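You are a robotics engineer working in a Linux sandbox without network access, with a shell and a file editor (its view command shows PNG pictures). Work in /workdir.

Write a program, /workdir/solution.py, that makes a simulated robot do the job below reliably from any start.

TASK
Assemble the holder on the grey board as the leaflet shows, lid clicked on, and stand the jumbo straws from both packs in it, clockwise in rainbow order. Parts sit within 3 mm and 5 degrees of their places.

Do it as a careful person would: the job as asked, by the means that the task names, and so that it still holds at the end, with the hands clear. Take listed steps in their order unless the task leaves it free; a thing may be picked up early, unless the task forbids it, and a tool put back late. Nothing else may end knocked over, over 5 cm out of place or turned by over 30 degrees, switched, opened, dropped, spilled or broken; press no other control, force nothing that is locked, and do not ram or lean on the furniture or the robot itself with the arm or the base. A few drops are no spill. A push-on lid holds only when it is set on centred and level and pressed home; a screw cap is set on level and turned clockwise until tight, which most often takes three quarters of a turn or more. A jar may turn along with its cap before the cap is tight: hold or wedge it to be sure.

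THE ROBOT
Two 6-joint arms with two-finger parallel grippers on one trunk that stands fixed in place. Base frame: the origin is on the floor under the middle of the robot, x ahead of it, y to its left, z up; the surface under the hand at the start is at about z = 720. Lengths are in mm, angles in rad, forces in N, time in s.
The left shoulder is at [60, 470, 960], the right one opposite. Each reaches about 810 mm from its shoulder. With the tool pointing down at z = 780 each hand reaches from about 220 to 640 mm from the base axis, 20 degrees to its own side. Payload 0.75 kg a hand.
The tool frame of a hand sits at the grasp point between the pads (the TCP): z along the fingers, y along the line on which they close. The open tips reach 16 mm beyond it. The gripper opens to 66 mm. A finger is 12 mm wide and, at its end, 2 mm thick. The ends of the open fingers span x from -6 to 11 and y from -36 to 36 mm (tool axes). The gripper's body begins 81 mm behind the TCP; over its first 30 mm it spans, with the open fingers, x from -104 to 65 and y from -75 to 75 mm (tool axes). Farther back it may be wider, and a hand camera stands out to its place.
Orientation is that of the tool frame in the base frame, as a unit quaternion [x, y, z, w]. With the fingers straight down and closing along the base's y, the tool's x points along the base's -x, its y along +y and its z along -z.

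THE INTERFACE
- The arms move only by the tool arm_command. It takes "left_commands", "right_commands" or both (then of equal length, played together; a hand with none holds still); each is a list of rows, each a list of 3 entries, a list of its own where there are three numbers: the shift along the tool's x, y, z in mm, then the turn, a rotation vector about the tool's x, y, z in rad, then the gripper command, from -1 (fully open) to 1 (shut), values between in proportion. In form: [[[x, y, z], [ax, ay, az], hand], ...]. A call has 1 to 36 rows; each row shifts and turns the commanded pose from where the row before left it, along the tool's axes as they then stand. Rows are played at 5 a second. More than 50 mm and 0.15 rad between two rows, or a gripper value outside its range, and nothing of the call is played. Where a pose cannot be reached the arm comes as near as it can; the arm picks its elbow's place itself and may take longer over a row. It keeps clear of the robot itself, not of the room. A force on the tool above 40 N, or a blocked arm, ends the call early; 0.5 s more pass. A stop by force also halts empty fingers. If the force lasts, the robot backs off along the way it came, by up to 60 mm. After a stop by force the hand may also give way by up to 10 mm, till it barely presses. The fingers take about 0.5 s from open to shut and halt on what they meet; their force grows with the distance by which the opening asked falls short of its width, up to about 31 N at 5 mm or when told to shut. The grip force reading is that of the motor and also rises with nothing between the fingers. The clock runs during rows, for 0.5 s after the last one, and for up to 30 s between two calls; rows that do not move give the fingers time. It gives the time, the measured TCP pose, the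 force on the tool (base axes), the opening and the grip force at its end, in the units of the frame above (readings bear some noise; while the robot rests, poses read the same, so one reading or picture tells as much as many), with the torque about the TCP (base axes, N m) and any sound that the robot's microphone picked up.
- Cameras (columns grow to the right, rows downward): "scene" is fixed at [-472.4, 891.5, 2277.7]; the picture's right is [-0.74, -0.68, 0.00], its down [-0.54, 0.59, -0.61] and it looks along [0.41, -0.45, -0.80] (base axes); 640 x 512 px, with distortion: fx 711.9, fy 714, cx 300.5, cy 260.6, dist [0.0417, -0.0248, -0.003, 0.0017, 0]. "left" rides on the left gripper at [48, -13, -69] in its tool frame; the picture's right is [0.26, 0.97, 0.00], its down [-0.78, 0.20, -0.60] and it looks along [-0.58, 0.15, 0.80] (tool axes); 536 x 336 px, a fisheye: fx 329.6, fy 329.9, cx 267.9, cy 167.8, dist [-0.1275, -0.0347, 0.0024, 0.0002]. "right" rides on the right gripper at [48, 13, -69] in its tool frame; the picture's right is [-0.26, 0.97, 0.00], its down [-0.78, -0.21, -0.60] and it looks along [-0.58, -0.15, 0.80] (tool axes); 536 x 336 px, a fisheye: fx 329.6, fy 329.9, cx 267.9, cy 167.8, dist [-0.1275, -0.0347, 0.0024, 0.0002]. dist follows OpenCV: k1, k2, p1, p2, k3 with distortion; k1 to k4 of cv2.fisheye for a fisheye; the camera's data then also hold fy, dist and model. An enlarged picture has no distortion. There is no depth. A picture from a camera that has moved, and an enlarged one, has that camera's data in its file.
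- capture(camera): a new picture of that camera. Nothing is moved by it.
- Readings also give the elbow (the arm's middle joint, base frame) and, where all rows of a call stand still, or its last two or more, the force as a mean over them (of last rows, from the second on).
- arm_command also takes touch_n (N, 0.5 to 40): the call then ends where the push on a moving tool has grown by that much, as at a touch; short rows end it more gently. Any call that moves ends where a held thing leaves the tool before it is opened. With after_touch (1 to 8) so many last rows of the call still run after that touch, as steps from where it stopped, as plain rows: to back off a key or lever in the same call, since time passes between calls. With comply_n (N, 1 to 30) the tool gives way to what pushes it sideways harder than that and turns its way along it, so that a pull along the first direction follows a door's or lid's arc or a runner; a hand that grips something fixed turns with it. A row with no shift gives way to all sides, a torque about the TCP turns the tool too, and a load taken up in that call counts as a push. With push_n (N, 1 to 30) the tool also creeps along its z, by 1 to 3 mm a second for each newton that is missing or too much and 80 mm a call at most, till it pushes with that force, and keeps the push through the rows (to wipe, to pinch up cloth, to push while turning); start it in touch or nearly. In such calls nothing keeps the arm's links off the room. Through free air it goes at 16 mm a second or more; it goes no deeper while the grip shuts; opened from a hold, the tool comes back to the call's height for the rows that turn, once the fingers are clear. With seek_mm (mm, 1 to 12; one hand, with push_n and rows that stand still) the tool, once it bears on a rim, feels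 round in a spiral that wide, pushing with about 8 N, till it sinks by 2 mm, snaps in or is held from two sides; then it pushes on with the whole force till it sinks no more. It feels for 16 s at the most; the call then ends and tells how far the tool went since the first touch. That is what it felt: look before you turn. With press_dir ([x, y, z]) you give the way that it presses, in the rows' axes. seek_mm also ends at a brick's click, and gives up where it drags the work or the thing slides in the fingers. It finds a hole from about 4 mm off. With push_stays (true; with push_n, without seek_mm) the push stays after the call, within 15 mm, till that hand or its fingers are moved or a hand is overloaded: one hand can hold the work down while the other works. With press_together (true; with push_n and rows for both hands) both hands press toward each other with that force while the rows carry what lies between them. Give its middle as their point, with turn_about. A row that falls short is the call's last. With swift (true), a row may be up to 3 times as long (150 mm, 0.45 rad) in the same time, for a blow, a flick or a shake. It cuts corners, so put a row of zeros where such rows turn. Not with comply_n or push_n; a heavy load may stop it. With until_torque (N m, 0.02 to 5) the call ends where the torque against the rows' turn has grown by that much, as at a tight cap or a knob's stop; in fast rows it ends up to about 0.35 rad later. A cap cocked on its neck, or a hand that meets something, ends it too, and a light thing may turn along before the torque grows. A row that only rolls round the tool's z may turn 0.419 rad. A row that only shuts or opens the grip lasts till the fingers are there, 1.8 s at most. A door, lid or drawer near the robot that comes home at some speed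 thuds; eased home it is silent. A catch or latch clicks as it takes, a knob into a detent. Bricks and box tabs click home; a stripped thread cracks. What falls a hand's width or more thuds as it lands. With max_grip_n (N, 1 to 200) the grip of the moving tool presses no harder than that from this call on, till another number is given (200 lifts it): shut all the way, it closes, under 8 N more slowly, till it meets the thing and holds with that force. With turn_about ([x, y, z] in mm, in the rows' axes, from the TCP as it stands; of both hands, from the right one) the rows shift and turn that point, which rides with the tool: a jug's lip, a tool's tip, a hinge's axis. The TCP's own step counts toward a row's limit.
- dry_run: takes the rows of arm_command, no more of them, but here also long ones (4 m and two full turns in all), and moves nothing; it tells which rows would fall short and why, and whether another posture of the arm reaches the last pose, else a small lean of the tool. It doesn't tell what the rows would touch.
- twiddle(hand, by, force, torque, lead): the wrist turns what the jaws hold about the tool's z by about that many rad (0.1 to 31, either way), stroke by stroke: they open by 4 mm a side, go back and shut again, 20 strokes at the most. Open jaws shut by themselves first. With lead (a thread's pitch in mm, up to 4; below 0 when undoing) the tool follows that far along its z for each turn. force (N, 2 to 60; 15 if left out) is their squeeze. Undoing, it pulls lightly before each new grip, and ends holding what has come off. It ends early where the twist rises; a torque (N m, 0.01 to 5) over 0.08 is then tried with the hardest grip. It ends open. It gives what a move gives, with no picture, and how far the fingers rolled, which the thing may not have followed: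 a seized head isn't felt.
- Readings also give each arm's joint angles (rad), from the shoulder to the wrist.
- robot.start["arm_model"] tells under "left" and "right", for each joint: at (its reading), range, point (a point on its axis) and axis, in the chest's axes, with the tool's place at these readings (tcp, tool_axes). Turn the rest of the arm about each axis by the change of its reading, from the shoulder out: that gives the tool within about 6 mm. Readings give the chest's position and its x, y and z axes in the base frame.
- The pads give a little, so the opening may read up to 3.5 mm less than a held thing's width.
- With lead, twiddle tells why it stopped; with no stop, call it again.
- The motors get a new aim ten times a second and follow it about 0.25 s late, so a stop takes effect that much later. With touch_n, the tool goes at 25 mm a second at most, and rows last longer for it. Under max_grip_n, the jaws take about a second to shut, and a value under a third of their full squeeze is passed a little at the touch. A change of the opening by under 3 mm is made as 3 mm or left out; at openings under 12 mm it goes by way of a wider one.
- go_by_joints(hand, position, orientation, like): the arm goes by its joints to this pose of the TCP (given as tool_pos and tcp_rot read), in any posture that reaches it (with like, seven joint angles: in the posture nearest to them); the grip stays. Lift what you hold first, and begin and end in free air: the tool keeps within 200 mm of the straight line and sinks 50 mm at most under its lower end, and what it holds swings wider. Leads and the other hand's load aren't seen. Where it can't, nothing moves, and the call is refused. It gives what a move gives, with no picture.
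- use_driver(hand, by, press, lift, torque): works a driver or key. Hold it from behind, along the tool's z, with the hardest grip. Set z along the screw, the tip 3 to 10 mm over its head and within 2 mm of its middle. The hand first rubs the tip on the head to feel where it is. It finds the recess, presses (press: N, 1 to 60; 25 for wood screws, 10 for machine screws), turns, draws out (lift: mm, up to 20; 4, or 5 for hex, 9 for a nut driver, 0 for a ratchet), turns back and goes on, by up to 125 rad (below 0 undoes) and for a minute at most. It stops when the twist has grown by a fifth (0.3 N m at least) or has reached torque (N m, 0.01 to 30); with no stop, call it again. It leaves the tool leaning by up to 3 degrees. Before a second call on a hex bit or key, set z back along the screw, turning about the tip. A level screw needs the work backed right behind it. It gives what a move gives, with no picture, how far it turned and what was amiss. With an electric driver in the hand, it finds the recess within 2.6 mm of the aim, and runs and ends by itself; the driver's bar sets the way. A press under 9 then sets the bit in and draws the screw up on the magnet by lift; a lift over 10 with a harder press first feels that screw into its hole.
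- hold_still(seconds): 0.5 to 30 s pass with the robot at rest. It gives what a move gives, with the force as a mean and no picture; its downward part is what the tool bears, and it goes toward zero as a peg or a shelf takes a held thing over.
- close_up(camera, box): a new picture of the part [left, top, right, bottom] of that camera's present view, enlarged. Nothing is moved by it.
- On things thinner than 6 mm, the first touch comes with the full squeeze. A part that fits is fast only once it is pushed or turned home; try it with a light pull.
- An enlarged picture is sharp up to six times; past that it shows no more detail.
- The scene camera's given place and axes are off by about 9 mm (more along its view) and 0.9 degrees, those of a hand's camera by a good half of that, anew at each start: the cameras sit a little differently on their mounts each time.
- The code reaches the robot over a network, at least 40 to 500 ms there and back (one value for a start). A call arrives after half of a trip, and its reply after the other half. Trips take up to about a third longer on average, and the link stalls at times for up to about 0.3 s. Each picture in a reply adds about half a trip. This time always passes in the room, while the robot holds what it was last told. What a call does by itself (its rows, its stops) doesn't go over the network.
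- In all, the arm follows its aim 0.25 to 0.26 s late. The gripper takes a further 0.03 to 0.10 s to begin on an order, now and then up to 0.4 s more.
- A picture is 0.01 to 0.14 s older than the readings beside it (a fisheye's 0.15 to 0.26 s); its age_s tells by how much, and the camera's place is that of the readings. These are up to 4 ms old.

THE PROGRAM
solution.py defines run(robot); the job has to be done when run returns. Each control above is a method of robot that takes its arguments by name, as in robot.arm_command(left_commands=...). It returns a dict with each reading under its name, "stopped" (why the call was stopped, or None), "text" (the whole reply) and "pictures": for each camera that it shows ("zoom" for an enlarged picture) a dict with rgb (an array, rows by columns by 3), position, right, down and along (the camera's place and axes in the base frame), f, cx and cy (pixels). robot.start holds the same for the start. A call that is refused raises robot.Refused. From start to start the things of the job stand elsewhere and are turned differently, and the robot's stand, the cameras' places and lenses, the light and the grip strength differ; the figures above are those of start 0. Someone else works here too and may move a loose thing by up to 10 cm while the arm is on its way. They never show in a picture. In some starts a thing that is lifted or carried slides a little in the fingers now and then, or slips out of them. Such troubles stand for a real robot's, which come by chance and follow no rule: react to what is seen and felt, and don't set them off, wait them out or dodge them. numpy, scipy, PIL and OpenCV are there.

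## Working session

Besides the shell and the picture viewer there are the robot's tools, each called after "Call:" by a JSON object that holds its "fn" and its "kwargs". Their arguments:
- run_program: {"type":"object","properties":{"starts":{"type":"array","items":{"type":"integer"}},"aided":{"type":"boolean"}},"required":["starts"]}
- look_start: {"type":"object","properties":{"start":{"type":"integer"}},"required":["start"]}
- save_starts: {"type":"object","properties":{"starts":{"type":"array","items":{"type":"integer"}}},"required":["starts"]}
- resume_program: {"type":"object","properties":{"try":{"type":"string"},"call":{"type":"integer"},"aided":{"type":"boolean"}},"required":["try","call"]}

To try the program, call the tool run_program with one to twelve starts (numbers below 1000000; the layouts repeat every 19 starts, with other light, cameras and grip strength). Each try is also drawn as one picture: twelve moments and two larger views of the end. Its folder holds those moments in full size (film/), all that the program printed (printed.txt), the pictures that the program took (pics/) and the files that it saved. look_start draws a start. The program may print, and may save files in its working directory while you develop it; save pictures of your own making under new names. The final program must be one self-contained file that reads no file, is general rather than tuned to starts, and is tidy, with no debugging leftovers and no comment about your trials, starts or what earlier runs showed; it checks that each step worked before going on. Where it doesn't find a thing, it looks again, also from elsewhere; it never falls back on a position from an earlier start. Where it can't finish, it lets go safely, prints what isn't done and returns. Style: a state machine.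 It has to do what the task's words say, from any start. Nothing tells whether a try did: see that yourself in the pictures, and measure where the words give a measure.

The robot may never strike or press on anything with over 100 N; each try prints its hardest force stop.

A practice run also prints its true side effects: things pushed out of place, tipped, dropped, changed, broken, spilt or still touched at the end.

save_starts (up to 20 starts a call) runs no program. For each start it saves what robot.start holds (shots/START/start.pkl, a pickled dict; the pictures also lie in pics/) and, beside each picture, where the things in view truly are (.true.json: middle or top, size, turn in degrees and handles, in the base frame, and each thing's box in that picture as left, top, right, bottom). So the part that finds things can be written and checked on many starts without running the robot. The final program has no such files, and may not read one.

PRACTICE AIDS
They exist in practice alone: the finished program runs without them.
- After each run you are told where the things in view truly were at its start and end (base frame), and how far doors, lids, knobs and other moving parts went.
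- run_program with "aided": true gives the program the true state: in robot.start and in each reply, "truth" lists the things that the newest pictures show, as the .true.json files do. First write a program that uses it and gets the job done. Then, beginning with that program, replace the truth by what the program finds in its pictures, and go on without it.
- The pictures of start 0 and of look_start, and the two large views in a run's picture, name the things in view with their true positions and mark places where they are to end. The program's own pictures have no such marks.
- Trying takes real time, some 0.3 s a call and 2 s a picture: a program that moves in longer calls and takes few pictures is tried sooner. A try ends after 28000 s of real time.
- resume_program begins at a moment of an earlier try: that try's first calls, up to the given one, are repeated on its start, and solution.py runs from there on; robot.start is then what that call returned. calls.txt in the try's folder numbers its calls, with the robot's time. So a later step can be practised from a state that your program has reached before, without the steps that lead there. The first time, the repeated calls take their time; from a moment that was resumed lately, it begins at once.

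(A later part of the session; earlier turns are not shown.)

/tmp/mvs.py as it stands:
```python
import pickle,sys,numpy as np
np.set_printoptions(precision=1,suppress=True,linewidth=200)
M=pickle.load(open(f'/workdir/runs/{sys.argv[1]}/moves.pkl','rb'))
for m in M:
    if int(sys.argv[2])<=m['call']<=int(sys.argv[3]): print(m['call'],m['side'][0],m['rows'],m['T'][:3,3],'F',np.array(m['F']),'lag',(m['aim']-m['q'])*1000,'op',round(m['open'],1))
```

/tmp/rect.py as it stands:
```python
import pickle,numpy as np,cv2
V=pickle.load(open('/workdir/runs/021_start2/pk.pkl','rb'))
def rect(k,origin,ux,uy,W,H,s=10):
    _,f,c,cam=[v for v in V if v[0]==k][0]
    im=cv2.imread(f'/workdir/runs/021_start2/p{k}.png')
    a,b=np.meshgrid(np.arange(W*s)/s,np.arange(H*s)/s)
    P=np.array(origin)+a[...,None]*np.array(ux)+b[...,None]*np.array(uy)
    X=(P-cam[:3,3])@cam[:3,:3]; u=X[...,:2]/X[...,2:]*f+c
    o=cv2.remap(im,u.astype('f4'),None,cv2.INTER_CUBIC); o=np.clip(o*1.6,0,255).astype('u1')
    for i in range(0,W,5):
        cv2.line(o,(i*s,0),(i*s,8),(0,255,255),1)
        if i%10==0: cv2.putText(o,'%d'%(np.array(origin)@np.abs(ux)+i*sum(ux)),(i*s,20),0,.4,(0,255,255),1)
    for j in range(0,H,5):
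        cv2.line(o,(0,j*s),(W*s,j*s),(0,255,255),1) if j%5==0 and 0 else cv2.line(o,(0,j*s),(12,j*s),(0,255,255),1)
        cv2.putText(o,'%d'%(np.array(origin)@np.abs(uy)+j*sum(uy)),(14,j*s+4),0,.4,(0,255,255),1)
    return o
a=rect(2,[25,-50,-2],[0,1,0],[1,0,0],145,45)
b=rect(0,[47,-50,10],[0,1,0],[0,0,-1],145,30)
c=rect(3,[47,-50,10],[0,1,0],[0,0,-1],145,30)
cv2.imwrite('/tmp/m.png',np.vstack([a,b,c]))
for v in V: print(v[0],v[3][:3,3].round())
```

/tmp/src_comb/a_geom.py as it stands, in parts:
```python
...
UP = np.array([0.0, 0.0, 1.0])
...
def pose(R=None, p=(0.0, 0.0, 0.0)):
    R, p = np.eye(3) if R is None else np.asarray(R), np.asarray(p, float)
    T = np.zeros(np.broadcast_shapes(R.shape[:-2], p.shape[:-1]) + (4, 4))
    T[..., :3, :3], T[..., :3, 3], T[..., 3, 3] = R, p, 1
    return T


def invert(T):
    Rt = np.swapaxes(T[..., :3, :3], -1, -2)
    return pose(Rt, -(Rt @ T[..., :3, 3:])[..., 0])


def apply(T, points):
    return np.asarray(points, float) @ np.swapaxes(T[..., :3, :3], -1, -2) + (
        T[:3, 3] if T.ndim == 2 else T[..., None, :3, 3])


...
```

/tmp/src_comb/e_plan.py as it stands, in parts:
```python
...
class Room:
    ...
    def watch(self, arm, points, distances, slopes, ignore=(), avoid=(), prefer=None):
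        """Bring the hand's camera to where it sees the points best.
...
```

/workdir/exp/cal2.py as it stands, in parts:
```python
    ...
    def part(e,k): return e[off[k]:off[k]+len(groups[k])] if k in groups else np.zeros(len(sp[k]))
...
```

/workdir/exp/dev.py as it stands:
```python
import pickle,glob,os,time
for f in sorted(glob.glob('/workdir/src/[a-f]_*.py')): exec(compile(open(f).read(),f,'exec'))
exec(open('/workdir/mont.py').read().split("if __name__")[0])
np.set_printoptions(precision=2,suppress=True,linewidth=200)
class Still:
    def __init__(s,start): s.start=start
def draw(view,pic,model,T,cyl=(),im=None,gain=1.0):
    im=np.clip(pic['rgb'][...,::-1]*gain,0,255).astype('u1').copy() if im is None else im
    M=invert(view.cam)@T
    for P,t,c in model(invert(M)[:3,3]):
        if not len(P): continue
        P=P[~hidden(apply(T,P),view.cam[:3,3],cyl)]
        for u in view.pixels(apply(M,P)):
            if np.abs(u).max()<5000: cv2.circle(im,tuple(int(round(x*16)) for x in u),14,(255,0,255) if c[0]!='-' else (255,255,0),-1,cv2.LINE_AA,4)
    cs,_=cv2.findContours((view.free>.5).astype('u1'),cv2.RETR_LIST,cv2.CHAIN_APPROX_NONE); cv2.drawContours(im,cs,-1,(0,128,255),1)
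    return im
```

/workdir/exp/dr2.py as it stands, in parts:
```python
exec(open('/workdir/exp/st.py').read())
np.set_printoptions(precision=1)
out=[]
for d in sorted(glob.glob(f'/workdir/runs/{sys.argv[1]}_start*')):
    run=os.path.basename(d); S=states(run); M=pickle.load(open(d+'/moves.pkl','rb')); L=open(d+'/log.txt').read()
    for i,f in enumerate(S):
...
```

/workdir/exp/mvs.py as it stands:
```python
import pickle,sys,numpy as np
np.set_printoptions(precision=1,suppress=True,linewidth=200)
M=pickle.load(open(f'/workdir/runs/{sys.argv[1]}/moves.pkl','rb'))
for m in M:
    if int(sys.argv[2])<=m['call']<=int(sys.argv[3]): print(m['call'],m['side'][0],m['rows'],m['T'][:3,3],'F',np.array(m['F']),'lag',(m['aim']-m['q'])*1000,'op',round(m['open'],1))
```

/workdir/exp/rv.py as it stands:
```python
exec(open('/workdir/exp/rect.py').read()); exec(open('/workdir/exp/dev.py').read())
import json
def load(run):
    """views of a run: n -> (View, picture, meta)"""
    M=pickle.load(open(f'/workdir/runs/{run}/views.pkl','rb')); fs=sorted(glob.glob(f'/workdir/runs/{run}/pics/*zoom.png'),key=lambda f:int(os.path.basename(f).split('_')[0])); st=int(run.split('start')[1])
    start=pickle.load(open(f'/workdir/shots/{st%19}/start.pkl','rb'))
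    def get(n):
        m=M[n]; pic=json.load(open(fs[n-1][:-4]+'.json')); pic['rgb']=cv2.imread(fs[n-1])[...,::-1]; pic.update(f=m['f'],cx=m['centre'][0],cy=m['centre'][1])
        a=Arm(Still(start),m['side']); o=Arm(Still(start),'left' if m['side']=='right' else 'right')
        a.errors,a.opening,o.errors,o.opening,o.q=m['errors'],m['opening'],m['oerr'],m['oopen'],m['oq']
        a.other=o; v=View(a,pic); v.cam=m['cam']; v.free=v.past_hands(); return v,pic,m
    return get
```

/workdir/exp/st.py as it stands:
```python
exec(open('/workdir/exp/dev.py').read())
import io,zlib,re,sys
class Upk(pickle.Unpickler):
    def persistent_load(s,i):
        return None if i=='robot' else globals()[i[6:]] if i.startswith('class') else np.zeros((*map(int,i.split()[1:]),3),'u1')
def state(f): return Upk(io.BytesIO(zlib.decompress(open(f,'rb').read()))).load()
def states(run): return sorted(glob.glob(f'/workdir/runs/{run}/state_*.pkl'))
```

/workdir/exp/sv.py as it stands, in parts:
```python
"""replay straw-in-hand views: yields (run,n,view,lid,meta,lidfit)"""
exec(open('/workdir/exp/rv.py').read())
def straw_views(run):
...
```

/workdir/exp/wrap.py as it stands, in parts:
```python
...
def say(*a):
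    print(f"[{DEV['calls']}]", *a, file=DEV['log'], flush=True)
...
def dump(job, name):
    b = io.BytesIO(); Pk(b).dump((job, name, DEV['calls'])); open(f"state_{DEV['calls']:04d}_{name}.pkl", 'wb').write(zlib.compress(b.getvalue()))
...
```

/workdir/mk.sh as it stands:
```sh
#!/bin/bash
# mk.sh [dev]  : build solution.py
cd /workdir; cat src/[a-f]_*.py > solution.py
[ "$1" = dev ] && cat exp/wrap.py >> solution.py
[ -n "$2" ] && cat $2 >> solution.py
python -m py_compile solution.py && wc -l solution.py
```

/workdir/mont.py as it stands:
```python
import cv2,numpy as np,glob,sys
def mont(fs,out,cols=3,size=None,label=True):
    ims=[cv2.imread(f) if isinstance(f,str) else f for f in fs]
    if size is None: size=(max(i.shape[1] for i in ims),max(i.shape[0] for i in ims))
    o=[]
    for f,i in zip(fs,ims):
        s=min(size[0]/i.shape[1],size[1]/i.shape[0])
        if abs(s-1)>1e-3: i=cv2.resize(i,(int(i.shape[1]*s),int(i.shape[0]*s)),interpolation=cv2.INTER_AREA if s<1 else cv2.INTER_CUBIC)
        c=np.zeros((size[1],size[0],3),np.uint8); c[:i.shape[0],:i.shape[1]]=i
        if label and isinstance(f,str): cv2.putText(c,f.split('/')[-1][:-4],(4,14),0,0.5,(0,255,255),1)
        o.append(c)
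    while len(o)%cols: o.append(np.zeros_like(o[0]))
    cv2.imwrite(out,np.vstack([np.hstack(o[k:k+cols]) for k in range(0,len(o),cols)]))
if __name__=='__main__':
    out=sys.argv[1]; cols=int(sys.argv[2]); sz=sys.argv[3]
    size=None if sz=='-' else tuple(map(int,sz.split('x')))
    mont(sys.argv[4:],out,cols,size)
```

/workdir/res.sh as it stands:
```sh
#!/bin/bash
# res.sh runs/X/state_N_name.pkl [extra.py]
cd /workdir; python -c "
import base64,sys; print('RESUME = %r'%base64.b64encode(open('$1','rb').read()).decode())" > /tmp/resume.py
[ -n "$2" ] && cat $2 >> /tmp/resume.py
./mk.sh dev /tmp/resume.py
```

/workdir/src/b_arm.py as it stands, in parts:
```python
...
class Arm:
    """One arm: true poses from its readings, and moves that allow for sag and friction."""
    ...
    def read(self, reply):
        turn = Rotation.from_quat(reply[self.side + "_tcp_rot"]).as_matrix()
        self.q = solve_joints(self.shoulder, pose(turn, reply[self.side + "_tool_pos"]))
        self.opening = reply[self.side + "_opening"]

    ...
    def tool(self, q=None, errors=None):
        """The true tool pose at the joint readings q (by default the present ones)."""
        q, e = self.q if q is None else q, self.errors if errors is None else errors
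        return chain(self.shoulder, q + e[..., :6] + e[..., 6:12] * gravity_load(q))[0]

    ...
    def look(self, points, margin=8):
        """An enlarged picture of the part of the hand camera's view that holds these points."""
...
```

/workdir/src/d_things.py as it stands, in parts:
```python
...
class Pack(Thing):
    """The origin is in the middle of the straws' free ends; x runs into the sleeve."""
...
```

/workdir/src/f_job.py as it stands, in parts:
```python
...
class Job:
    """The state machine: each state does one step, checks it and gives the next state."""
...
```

```bash
cd /workdir && cat > exp/x_w.py <<'E'
def on_resume(job, name):
    A = job.arm; O = A.other; pack = job.part.pack; straw = job.part
    pts = apply(straw.T, np.outer([-30, 30, 60, 120], UP))
    job.room.watch(O, pts, (260, 300), (20, 28, 36), [pack])
    n = [0]
    def shot(tag):
        n[0] += 1
        v = O.look(pts, 25)
        cv2.imwrite(f's{n[0]:02d}.png', v.picture['rgb'][..., ::-1])
        v = A.look(apply(A.tool() @ A.hold, np.outer([0, 100, 200], UP)), 15)
        cv2.imwrite(f'h{n[0]:02d}.png', v.picture['rgb'][..., ::-1])
        say('shot', n[0], tag, A.tool()[:3, 3])
    shot('start')
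    ol = Arm.line
    def line(self, T, pace=10.0):
        ol(self, T, pace)
        if self.held and np.linalg.norm(T[:3, 3] - line.last) > 8: shot('line'); line.last = T[:3, 3]
    line.last = np.zeros(3)
    Arm.line = line
    def came(self, s):
        raise ValueError
    Job.came_along = came
E
./res.sh runs/026_start23/state_0342_draw_straw.pkl exp/x_w.py
```

```text
1976 solution.py
```

Call:
{"fn": "resume_program", "kwargs": {"try": "026_start23", "call": 342}}

```text
start 23: the program ran to its end; ended at 678 s after 35 calls; force stops 0; side effects: sh orange1 is still touched; picture: runs/027_start23/film.png
truly, at the start (base frame, mm): straw holder middle [500.0, -51.0, 778.0], turned -89.0 degrees; drain insert middle [503.0, -186.0, 770.0], turned -89.0 degrees; jumbo straw middle [478.0, 287.0, 737.0], turned 89.0 degrees; jumbo straw middle [506.0, 287.0, 737.0], turned 89.0 degrees; jumbo straw middle [534.0, 286.0, 737.0], turned 89.0 degrees; jumbo straw middle [562.0, 286.0, 737.0], turned 89.0 degrees; jumbo straw middle [590.0, 285.0, 737.0], turned 89.0 degrees; jumbo straw middle [618.0, 285.0, 737.0], turned 89.0 degrees; jumbo straw middle [480.0, -410.0, 737.0], turned -88.0 degrees; jumbo straw middle [508.0, -409.0, 737.0], turned -88.0 degrees; jumbo straw middle [536.0, -409.0, 737.0], turned -88.0 degrees; jumbo straw middle [564.0, -408.0, 737.0], turned -88.0 degrees; jumbo straw middle [592.0, -407.0, 737.0], turned -88.0 degrees; jumbo straw middle [620.0, -406.0, 737.0], turned -88.0 degrees; holder lid middle [497.0, 86.0, 746.0], turned -89.0 degrees; parts board middle [500.0, -51.0, 723.0], turned -89.0 degrees
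truly, at the end (base frame, mm): straw holder middle [499.0, -51.0, 778.0], turned -89.0 degrees; jumbo straw middle [442.0, 347.0, 737.0], turned 97.0 degrees; jumbo straw middle [465.0, 329.0, 737.0], turned 91.0 degrees; jumbo straw middle [536.0, -51.0, 844.0], turned -94.0 degrees; jumbo straw middle [514.0, 301.0, 737.0], turned 91.0 degrees; jumbo straw middle [520.0, 243.0, 742.0], turned -34.0 degrees; jumbo straw middle [562.0, 273.0, 737.0], turned 92.0 degrees; jumbo straw middle [480.0, -410.0, 737.0], turned -44.0 degrees; jumbo straw middle [530.0, -69.0, 844.0], turned 80.0 degrees; jumbo straw middle [536.0, -409.0, 737.0], turned -44.0 degrees; holder lid middle [499.0, -51.0, 844.0], turned -89.0 degrees; straw pack middle [511.0, 325.0, 735.0], turned -121.0 degrees; parts board middle [500.0, -51.0, 723.0], turned -89.0 degrees; short bendy straw middle [770.0, 216.0, 723.0], turned 6.0 degrees; short bendy straw middle [770.0, 238.0, 723.0], turned 3.0 degrees; short bendy straw middle [770.0, 260.0, 723.0], turned 0.0 degrees
  File "solution.py", line 1172, in run
    state = state()
  File "solution.py", line 1918, in inner
    r = fn(self)
  File "solution.py", line 1568, in draw_straw
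    if self.came_along(straw):
       ~~~~~~~~~~~~~~~^^^^^^^
  File "solution.py", line 1975, in came
    raise ValueError
ValueError

calls 377 pictures 12 time 483
```

```bash
cd /workdir && python mont.py /tmp/m.png 6 330x330 runs/027_start23/s0*.png runs/027_start23/h0*.png && ls runs/027_start23/s0*
```

```text
runs/027_start23/s01.png
runs/027_start23/s02.png
runs/027_start23/s03.png
runs/027_start23/s04.png
runs/027_start23/s05.png
runs/027_start23/s06.png
```

View /tmp/m.png

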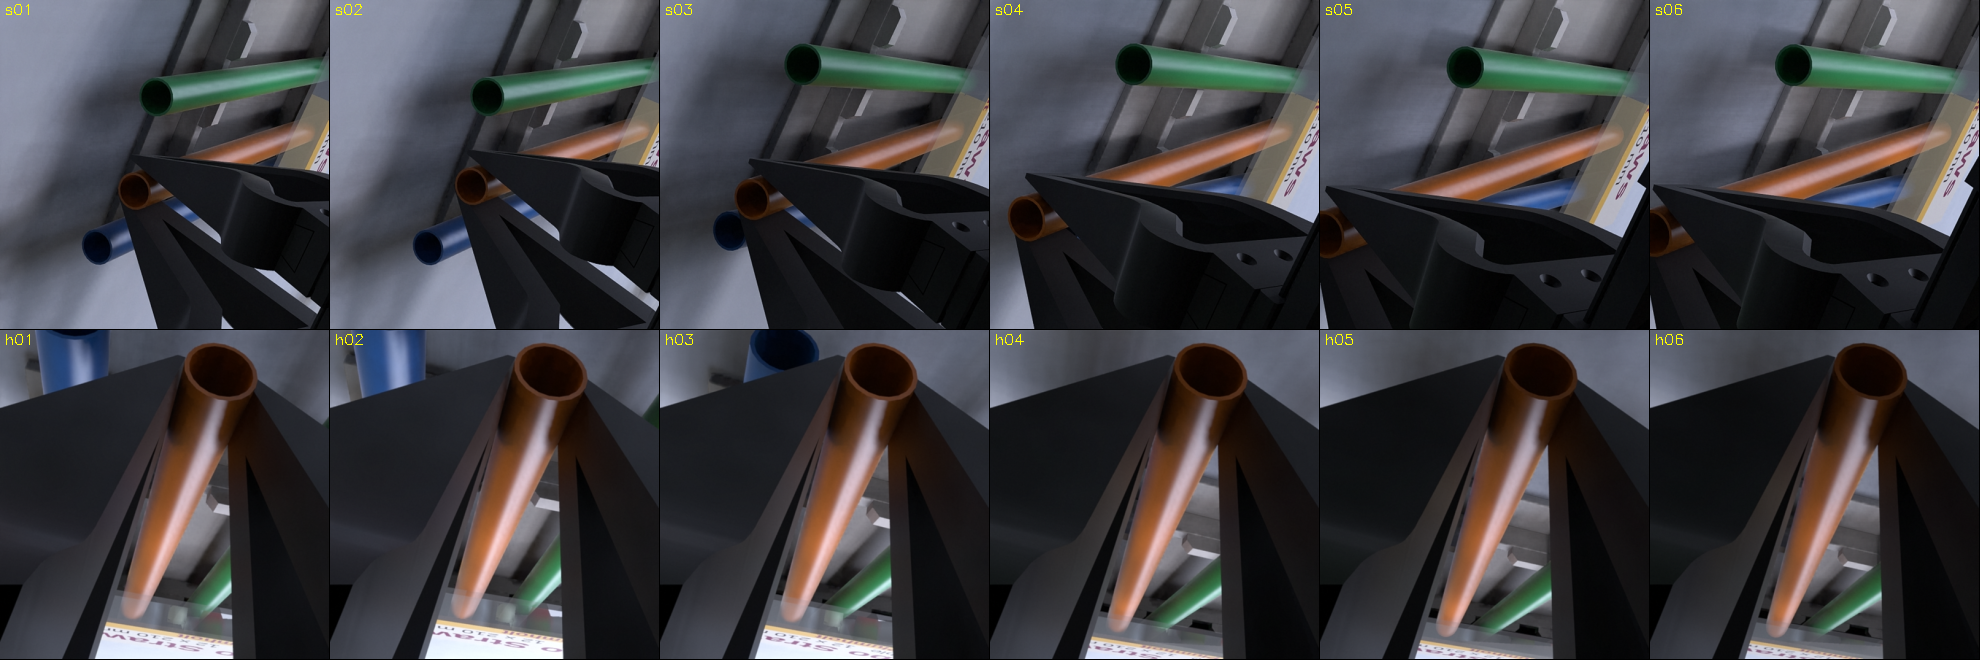

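```bash
cd /workdir && cat > exp/dr3.py <<'E'
exec(open('/workdir/exp/st.py').read())
np.set_printoptions(precision=1)
out=[]
for d in sorted(glob.glob(f'/workdir/runs/{sys.argv[1]}_start*')):
    run=os.path.basename(d); S=states(run); M=pickle.load(open(d+'/moves.pkl','rb'))
    for i,f in enumerate(S):
        if not f.endswith('draw_straw.pkl'): continue
        job,_,c0=state(f); arm=job.arm; h0=arm.hold
        ms=[m for m in M if m['side']==arm.side and c0-3<=m['call']<=c0+1]
        k=[m['call'] for m in ms].index(c0)
        sink=ms[k]['T'][2,3]-ms[k-1]['T'][2,3]
        slot=job.part.pack.T@pose(p=Pack.slot(job.part.slot)[:3,3]); X=invert(slot)@ms[k]['T']@h0
        d1=[np.nan]*6
        for g in S[i+1:i+4]:
            if g.endswith('straighten.pkl'):
                D=invert(h0)@state(g)[0].arm.hold; d1=np.r_[apply(D,[0,0,16])-[0,0,16],apply(D,[0,0,210])-[0,0,210]]; break
        out.append([int(run.split('start')[1]),c0,arm.sign,sink,X[1,3],np.degrees(np.arcsin(h0[2,2])),*d1])
out=np.array(out); pickle.dump(out,open('/tmp/dr3.pkl','wb'))
print('sink',np.nanpercentile(out[:,3],[0,5,25,50,75,95,100]))
for k,n in enumerate('grip_up grip_side grip_along tip_up tip_side'.split()): print(n,np.nanpercentile(out[:,6+k],[0,5,25,50,75,95,100]))
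ok=np.isfinite(out[:,9]); print(np.corrcoef(np.c_[out[ok,3],np.abs(out[ok,4]),out[ok,5],out[ok,9]].T)[-1].round(2).tolist())
print(out[~ok])
for s in np.unique(out[:,0]):
    for a in (1,-1): print(int(s),a,out[(out[:,0]==s)&(out[:,2]==a),9],end=' | ')
    print()
E
python exp/dr3.py 026 2>&1 | head -50
```

```text
sink [-3.5 -2.  -1.2 -0.6  0.   1.2  3.3]
grip_up [-5.  -3.  -1.2 -0.1  0.9  2.4  4.5]
grip_side [-3.9 -2.4 -0.7 -0.1  0.4  1.4  2.8]
grip_along [-3.4 -1.6  0.1  0.9  1.8  3.2  4. ]
tip_up [-17.   -9.4  -1.3   0.2   1.2   2.7   5.3]
tip_side [-5.4 -2.9 -1.7 -0.7  0.8  2.4  3.4]
[-0.02, 0.02, -0.11, 1.0]
[[ 23.  342.    1.    3.3  -1.3  20.    nan   nan   nan   nan   nan   nan]
 [ 25.  211.    1.   -1.4   0.3  20.2   nan   nan   nan   nan   nan   nan]
 [ 25.  484.    1.   -1.1   0.8  20.    nan   nan   nan   nan   nan   nan]
 [ 25.  716.   -1.   -0.9  -0.4  14.9   nan   nan   nan   nan   nan   nan]
 [ 29.  620.   -1.   -1.9   2.2  19.9   nan   nan   nan   nan   nan   nan]
 [ 30.  652.   -1.   -2.   -0.5  15.    nan   nan   nan   nan   nan   nan]
 [ 31.  612.    1.   -2.1   2.6  20.1   nan   nan   nan   nan   nan   nan]
 [ 32.  220.    1.   -1.2   2.8  15.    nan   nan   nan   nan   nan   nan]
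 [ 35.  634.   -1.   -1.2  -0.5  20.1   nan   nan   nan   nan   nan   nan]]
19 1 [  0.  -10.9   1.7   2.5   3.   -8.7] | 19 -1 [ -1.   -1.5  -0.6  -0.3  -1.5 -17. ] | 
20 1 [ 1.  -2.3 -1.8 -0.5 -1.8  0.3] | 20 -1 [ 0.9 -1.  -1.2 -2.8 -2.  -0.5] | 
23 1 [-2.1  nan] | 23 -1 [0.2] | 
25 1 [ nan -4.5  nan  2.2  2.6  2.7] | 25 -1 [0.3 0.9 2.6 nan 0.2 1.7] | 
27 1 [ 1.7 -1.2  0.4  1.3  5.3  1.1] | 27 -1 [ 0.9 -0.7  1.2  0.4 -0.1  1.8] | 
28 1 [ 0.8 -4.6  1.1  1.7 -0.6 -7.2] | 28 -1 [-0.5 -1.6 -4.7 -0.8  1.3 -0.8] | 
29 1 [-9.3  0.5 -1.9 -3.7 -4.3 -0.1] | 29 -1 [ 0.  -2.  -2.2  nan -9.7  2.1] | 
30 1 [ 1.   1.2  0.9  1.4 -0.4 -0.1] | 30 -1 [0.5 1.4 0.3 nan 1.2 0.7] | 
31 1 [2.  2.3 0.3 nan 0.4 3.1] | 31 -1 [-0.3  0.2  0.9  1.   1.1  0.6] | 
32 1 [nan] | 32 -1 [] | 
35 1 [ 1.4 -0.1 -0.9  2.8  1.3  1.2] | 35 -1 [ -0.3   3.3   2.2   nan -14.5   0.8] | 
36 1 [-3.4  1.6 -3.3  1.4 -0.   2.2] | 36 -1 [  0.8  -1.   -1.4 -11.1   0.   -9.6] | 
```

```bash
cd /workdir && python exp/mvs.py 026_start23 336 344 | cut -c1-200; sed -n 1,175p src/c_vision.py
```

```text
336 l 5 [512.4 212.7 765.5] F [ 0.2 -0.4  1.2] lag [  6.1  -6.9   9.    9.3 -20.5  -2.5] op 21.8
337 l 2 [514.4 219.1 748.2] F [ 1.  -1.9  2.5] lag [  5.8  -9.2   8.4   9.1 -20.3  -4.2] op 21.8
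338 l 2 [514.4 220.6 743.1] F [-1.6  0.9  2.9] lag [  6.8  -5.4  -0.9   9.7 -14.6  -6.6] op 21.8
339 l 1 [517.8 220.4 742.7] F [-4.9  3.7  2.6] lag [  6.1 -10.4  -3.1   5.7 -12.1  -0.3] op 21.8
340 l 1 [516.2 221.8 742.2] F [ 7.3 -4.5 -4.1] lag [  1.9 -42.    9.2   7.  -16.4  -0.8] op 21.8
341 l 1 [515.8 220.2 743.5] F [-0.5 -0.6 -4.3] lag [  1.8 -39.6  -5.9   3.9  -9.1   0.2] op 21.8
342 l 1 [516.9 219.3 746.9] F [-0.3  1.1 -2.5] lag [  1.9 -33.5  -5.2   4.2  -9.8   1.7] op 11.0
343 l 1 [514.8 219.2 750.7] F [ 7.  -5.5 -3.8] lag [  3.6 -36.9   2.    4.2  -9.8   1.7] op 11.0
344 l 5 [505.  196.2 750.6] F [-6.   4.9  2.2] lag [ 3.1 -7.6 -8.4  1.3 -8.3  2.4] op 11.0


# ------------------------------------------------------------------ vision
# A model gives, for an eye in the thing's own frame, a list of edges (points, tangents,
# channel). The channel's value is higher on the left of the tangent, as the eye sees it.

RAINBOW = ("red", "orange", "yellow", "green", "blue", "purple")
# Hue in degrees, and how far off it a pixel may be.
HUES = {"red": (1, 17), "orange": (23, 17), "yellow": (52, 22), "green": (143, 28),
        "blue": (216, 28), "purple": (265, 30), "holder": (105, 75), "amber": (40, 35)}


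class View:
    """A hand camera's enlarged picture and the pose it was taken from."""

    def __init__(self, arm, picture):
        self.arm, self.f, self.centre = arm, picture["f"], np.array([picture["cx"], picture["cy"]])
        self.q = solve_joints(arm.shoulder, camera_pose(picture) @ invert(arm.mount))
        self.cam = arm.tool(self.q) @ arm.eye()
        rgb = cv2.GaussianBlur(picture["rgb"].astype(np.float32), (0, 0), 1.0)
        self.rgb = rgb / (cv2.GaussianBlur(rgb.mean(2), (0, 0), 10)[..., None] + 15)
        self.free, self.channels = self.past_hands(), {}

    def past_hands(self):
        """The pixels that the camera's own fingers and the other arm leave free."""
        height, width = self.rgb.shape[:2]
        u, v = np.meshgrid(np.linspace(0, width, 90), np.linspace(0, height, 90))
        rays = unit(np.dstack([(np.dstack([u, v]) - self.centre) / self.f, np.ones_like(u)]))
        middles, radii = self.arm.other.balls(self.arm.other.q, loaded=False)
        middles = apply(invert(self.cam), middles)
        beside = (middles ** 2).sum(1) - np.maximum(rays @ middles.T, 0) ** 2
        blocked = self.arm.behind_fingers(rays) | (beside < (radii + 4) ** 2).any(-1)
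        free = cv2.resize((~blocked).astype(np.float32), (width, height)) > 0.9
        return np.pad(free[3:-3, 3:-3], 3).astype(np.float32)

    def channel(self, name):
        """Brightness, or how much there is of any or of one colour; a minus turns it over."""
        if name.startswith("-"):
            return -self.channel(name[1:])
        if name not in self.channels:
            if name == "light":
                self.channels[name] = self.rgb.mean(2)
            elif name == "colour":
                self.channels[name] = np.ptp(self.rgb, axis=2)
            else:
                r, g, b = self.rgb.transpose(2, 0, 1)
                hue, width = np.radians(HUES[name])
                chroma = (r - (g + b) / 2 + 0.866j * (g - b)) * np.exp(-1j * hue)
                off = np.maximum(np.abs(chroma.imag) - 0.4 * np.tan(width) * chroma.real, 0)
                self.channels[name] = np.clip(
                    chroma.real - off / (0.6 * np.tan(width)), 0, None).astype(np.float32)
        return self.channels[name]

    def pixels(self, X):
        """Pixels of points given in the camera's frame."""
        return X[..., :2] * (self.f / np.maximum(X[..., 2:], 1.0)) + self.centre

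    def values(self, image, pixels):
        return cv2.remap(image, pixels.astype(np.float32).reshape(len(pixels), -1, 2), None,
                         cv2.INTER_LINEAR).reshape(pixels.shape[:-1] + image.shape[2:])

    def drops(self, channel, across, millimetre):
        """How steeply a channel falls along rows of pixels that run outward across an edge.

        For the channel "step" any change of colour counts. So it does on a glossy straw's flank,
        which mirrors its neighbours, if the straw's own colour lies a little farther in."""
        rgb = self.values(self.rgb, across)
        step = np.linalg.norm(rgb[:, :-4] - rgb[:, 4:], axis=2)
        if channel == "step":
            return step - 0.05
        profile = self.values(self.channel(channel), across)
        if channel not in RAINBOW:
            return profile[:, :-4] - profile[:, 4:]
        core = self.values(self.channel(channel), across[:, 2:-2] - 3 * millimetre[:, None])
        return step * np.clip((core - profile[:, 4:]) / 0.3, 0, 1)


def hidden(points, eye, cylinders):
    """Which points the cylinders (pose, radius, length along z) hide from the eye."""
    out = np.zeros(len(points), bool)
    for T, radius, length in cylinders:
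        p = apply(invert(T), points)
        d = apply(invert(T), eye) - p
        ends = np.sort((np.array([0.0, length]) - p[:, 2:]) / np.where(d[:, 2:] == 0, 1e-9, d[:, 2:]))
        first, last = np.maximum(ends[:, 0], 0), np.minimum(ends[:, 1], 1)
        s = np.clip(-(p * d)[:, :2].sum(1) / ((d[:, :2] ** 2).sum(1) + 1e-9), first, last)
        out |= (first < last) & (np.linalg.norm((p + s[:, None] * d)[:, :2], axis=1) < radius)
    return out


def circle(radius, z, count, centres=((0, 0),)):
    """Points, outward normals and tangents of circles about the z axis or other centres."""
    out = level(np.arange(count) * 2 * np.pi / count)
    points = np.concatenate([out * radius + [x, y, z] for x, y in centres])
    out = np.tile(out, (len(centres), 1))
    return points, out, np.cross(UP, out)


def ring(radius, count, turn=0.0):
    return radius * level(turn + np.arange(count) * 2 * np.pi / count)[:, :2]


def stroke(a, b, count, channel):
    s = (np.arange(count)[:, None] + 0.5) / count
    return (1 - s) * a + s * b, np.tile(unit(np.subtract(b, a)), (count, 1)), channel


def loop(points, channel):
    """A closed edge through points that run anticlockwise round where the channel is high."""
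    return points, unit(np.roll(points, -1, 0) - np.roll(points, 1, 0)), channel


def placed(model, T, eye):
    """The edges of a model that stands at T in the frame of the eye."""
    return [(apply(T, p), t @ T[:3, :3].T, channel) for p, t, channel in model(apply(invert(T), eye))]


def rim(eye, radius, z, top, count, channel):
    """The arc of a cylinder's top or bottom end that belongs to its silhouette."""
    points, out, along = circle(radius, z, count)
    sight = unit(eye - points)
    keep = (sight * out).sum(1) * (1 if (eye[2] > z) == top else -1) < 0.05
    return points[keep], along[keep] * np.sign(eye[2] - z), channel


def flanks(eye, radius, low, high, count, channel, taper=0.0):
    """The two straight sides of a cylinder's silhouette. taper: the radius's growth along z."""
    span = np.hypot(eye[0], eye[1])
    if span < 1.2 * radius:
        return []
    right, left = level(heading_of(eye) + np.array([1, -1]) * np.arccos(radius / span))
    low, high = ([side * (radius + taper * z) + z * UP for side in (right, left)] for z in (low, high))
    return [stroke(low[0], high[0], count, channel), stroke(high[1], low[1], count, channel)]


def without(edges, eye, cylinders):
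    seen = [~hidden(points, eye, cylinders) for points, _, _ in edges]
    return [(p[keep], t[keep], channel) for (p, t, channel), keep in zip(edges, seen)]


def sweep(view, model, starts, reach, step, gap, across=False):
    """Slide a model from each of some poses, level or across the line of sight.

    Gives the best pose and its score (0 to 1)."""
    steps = np.arange(-(reach // step), reach // step + 1) * step
    shifts = np.stack(grid(steps, steps, [0.0]), -1) @ (view.cam[:3, :3].T if across else np.eye(3))
    shifts = shifts[np.linalg.norm(shifts, axis=1) <= reach + step / 2]
    blur = 0.4 * step * view.f / np.linalg.norm(starts[0][:3, 3] - view.cam[:3, 3])
    images, best = {}, (starts[0], 0.0)
    for T in starts:
        eye, total, seen, count = apply(invert(T), view.cam[:3, 3]), np.zeros(len(shifts)), 0.0, 1
        for points, tangents, channel in model(eye):
            points, tangents = points[::3], tangents[::3]
            if len(points) and channel != "step":
                if channel not in images:
                    images[channel] = cv2.GaussianBlur(view.channel(channel), (0, 0), blur)
                out = gap * unit(np.cross(tangents, eye - points))
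                inner, outer = (view.pixels(apply(invert(view.cam) @ T, points + s * out)
                                            + (shifts @ view.cam[:3, :3])[:, None]) for s in (-1, 1))
                free = view.values(view.free, inner) * view.values(view.free, outer)
                drop = view.values(images[channel], inner) - view.values(images[channel], outer)
                total += (free * np.tanh(drop / 0.2)).sum(1)
                seen, count = seen + free.sum(1), count + len(points)
        score = 2 * total / (seen + count)
        if score.max() > best[1]:
            best = shifted(T, shifts[score.argmax()]), score.max()
    return best


def match_edges(view, model, T, cylinders, reach):
    """Look for each visible edge point within reach mm of where the pose T puts it.

    Gives, for each edge, the offsets found in pixels and their slopes by the pose's twist,
    and the number of points that should have been seen."""
    M, found, expected = invert(view.cam) @ T, [], 0
```

```bash
cd /workdir && cat > exp/came.py <<'E'
exec(open('/workdir/exp/rv.py').read()); exec(open('/workdir/exp/st.py').read())
cases=[]
for d in sorted(glob.glob(f'/workdir/runs/{sys.argv[1]}_start*')):
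    run=os.path.basename(d); S=states(run); get=load(run); V=pickle.load(open(d+'/views.pkl','rb'))
    for i,f in enumerate(S):
        if not f.endswith('draw_straw.pkl'): continue
        job,_,c0=state(f); n=min(n for n in V if V[n]['call']>c0)
        v,pic,m=get(n)
        cases.append(dict(run=run,call=c0,n=n,rgb=pic['rgb'],f=v.f,centre=v.centre,cam=v.cam,pack=job.part.pack.T,slots=job.part.pack.slots,slot=job.part.slot,colour=job.part.colour,side=job.arm.side,hold=job.arm.hold,m=m))
pickle.dump(cases,open('/tmp/came.pkl','wb'))
ims=[]
for c in cases[::4]+[c for c in cases if (c['run'][-2:],c['call']) in (('23',342),('32',220))]:
    im=np.clip(c['rgb'][...,::-1]*1.2,0,255).astype('u1').copy()
    X=apply(invert(c['cam'])@c['pack'],Pack.stripe); u=X[:,:2]/X[:,2:]*c['f']+c['centre']
    cv2.polylines(im,[u.round().astype('i4')],True,(255,0,255),1)
    cv2.putText(im,f"{c['run'][-2:]} {c['call']}",(4,30),0,1.0,(0,255,255),2); ims.append(im)
mont(ims,'/tmp/m.png',7,(280,280)); print(len(ims))
E
python exp/came.py 026 2>&1 | tail -5
```

```text
33
```

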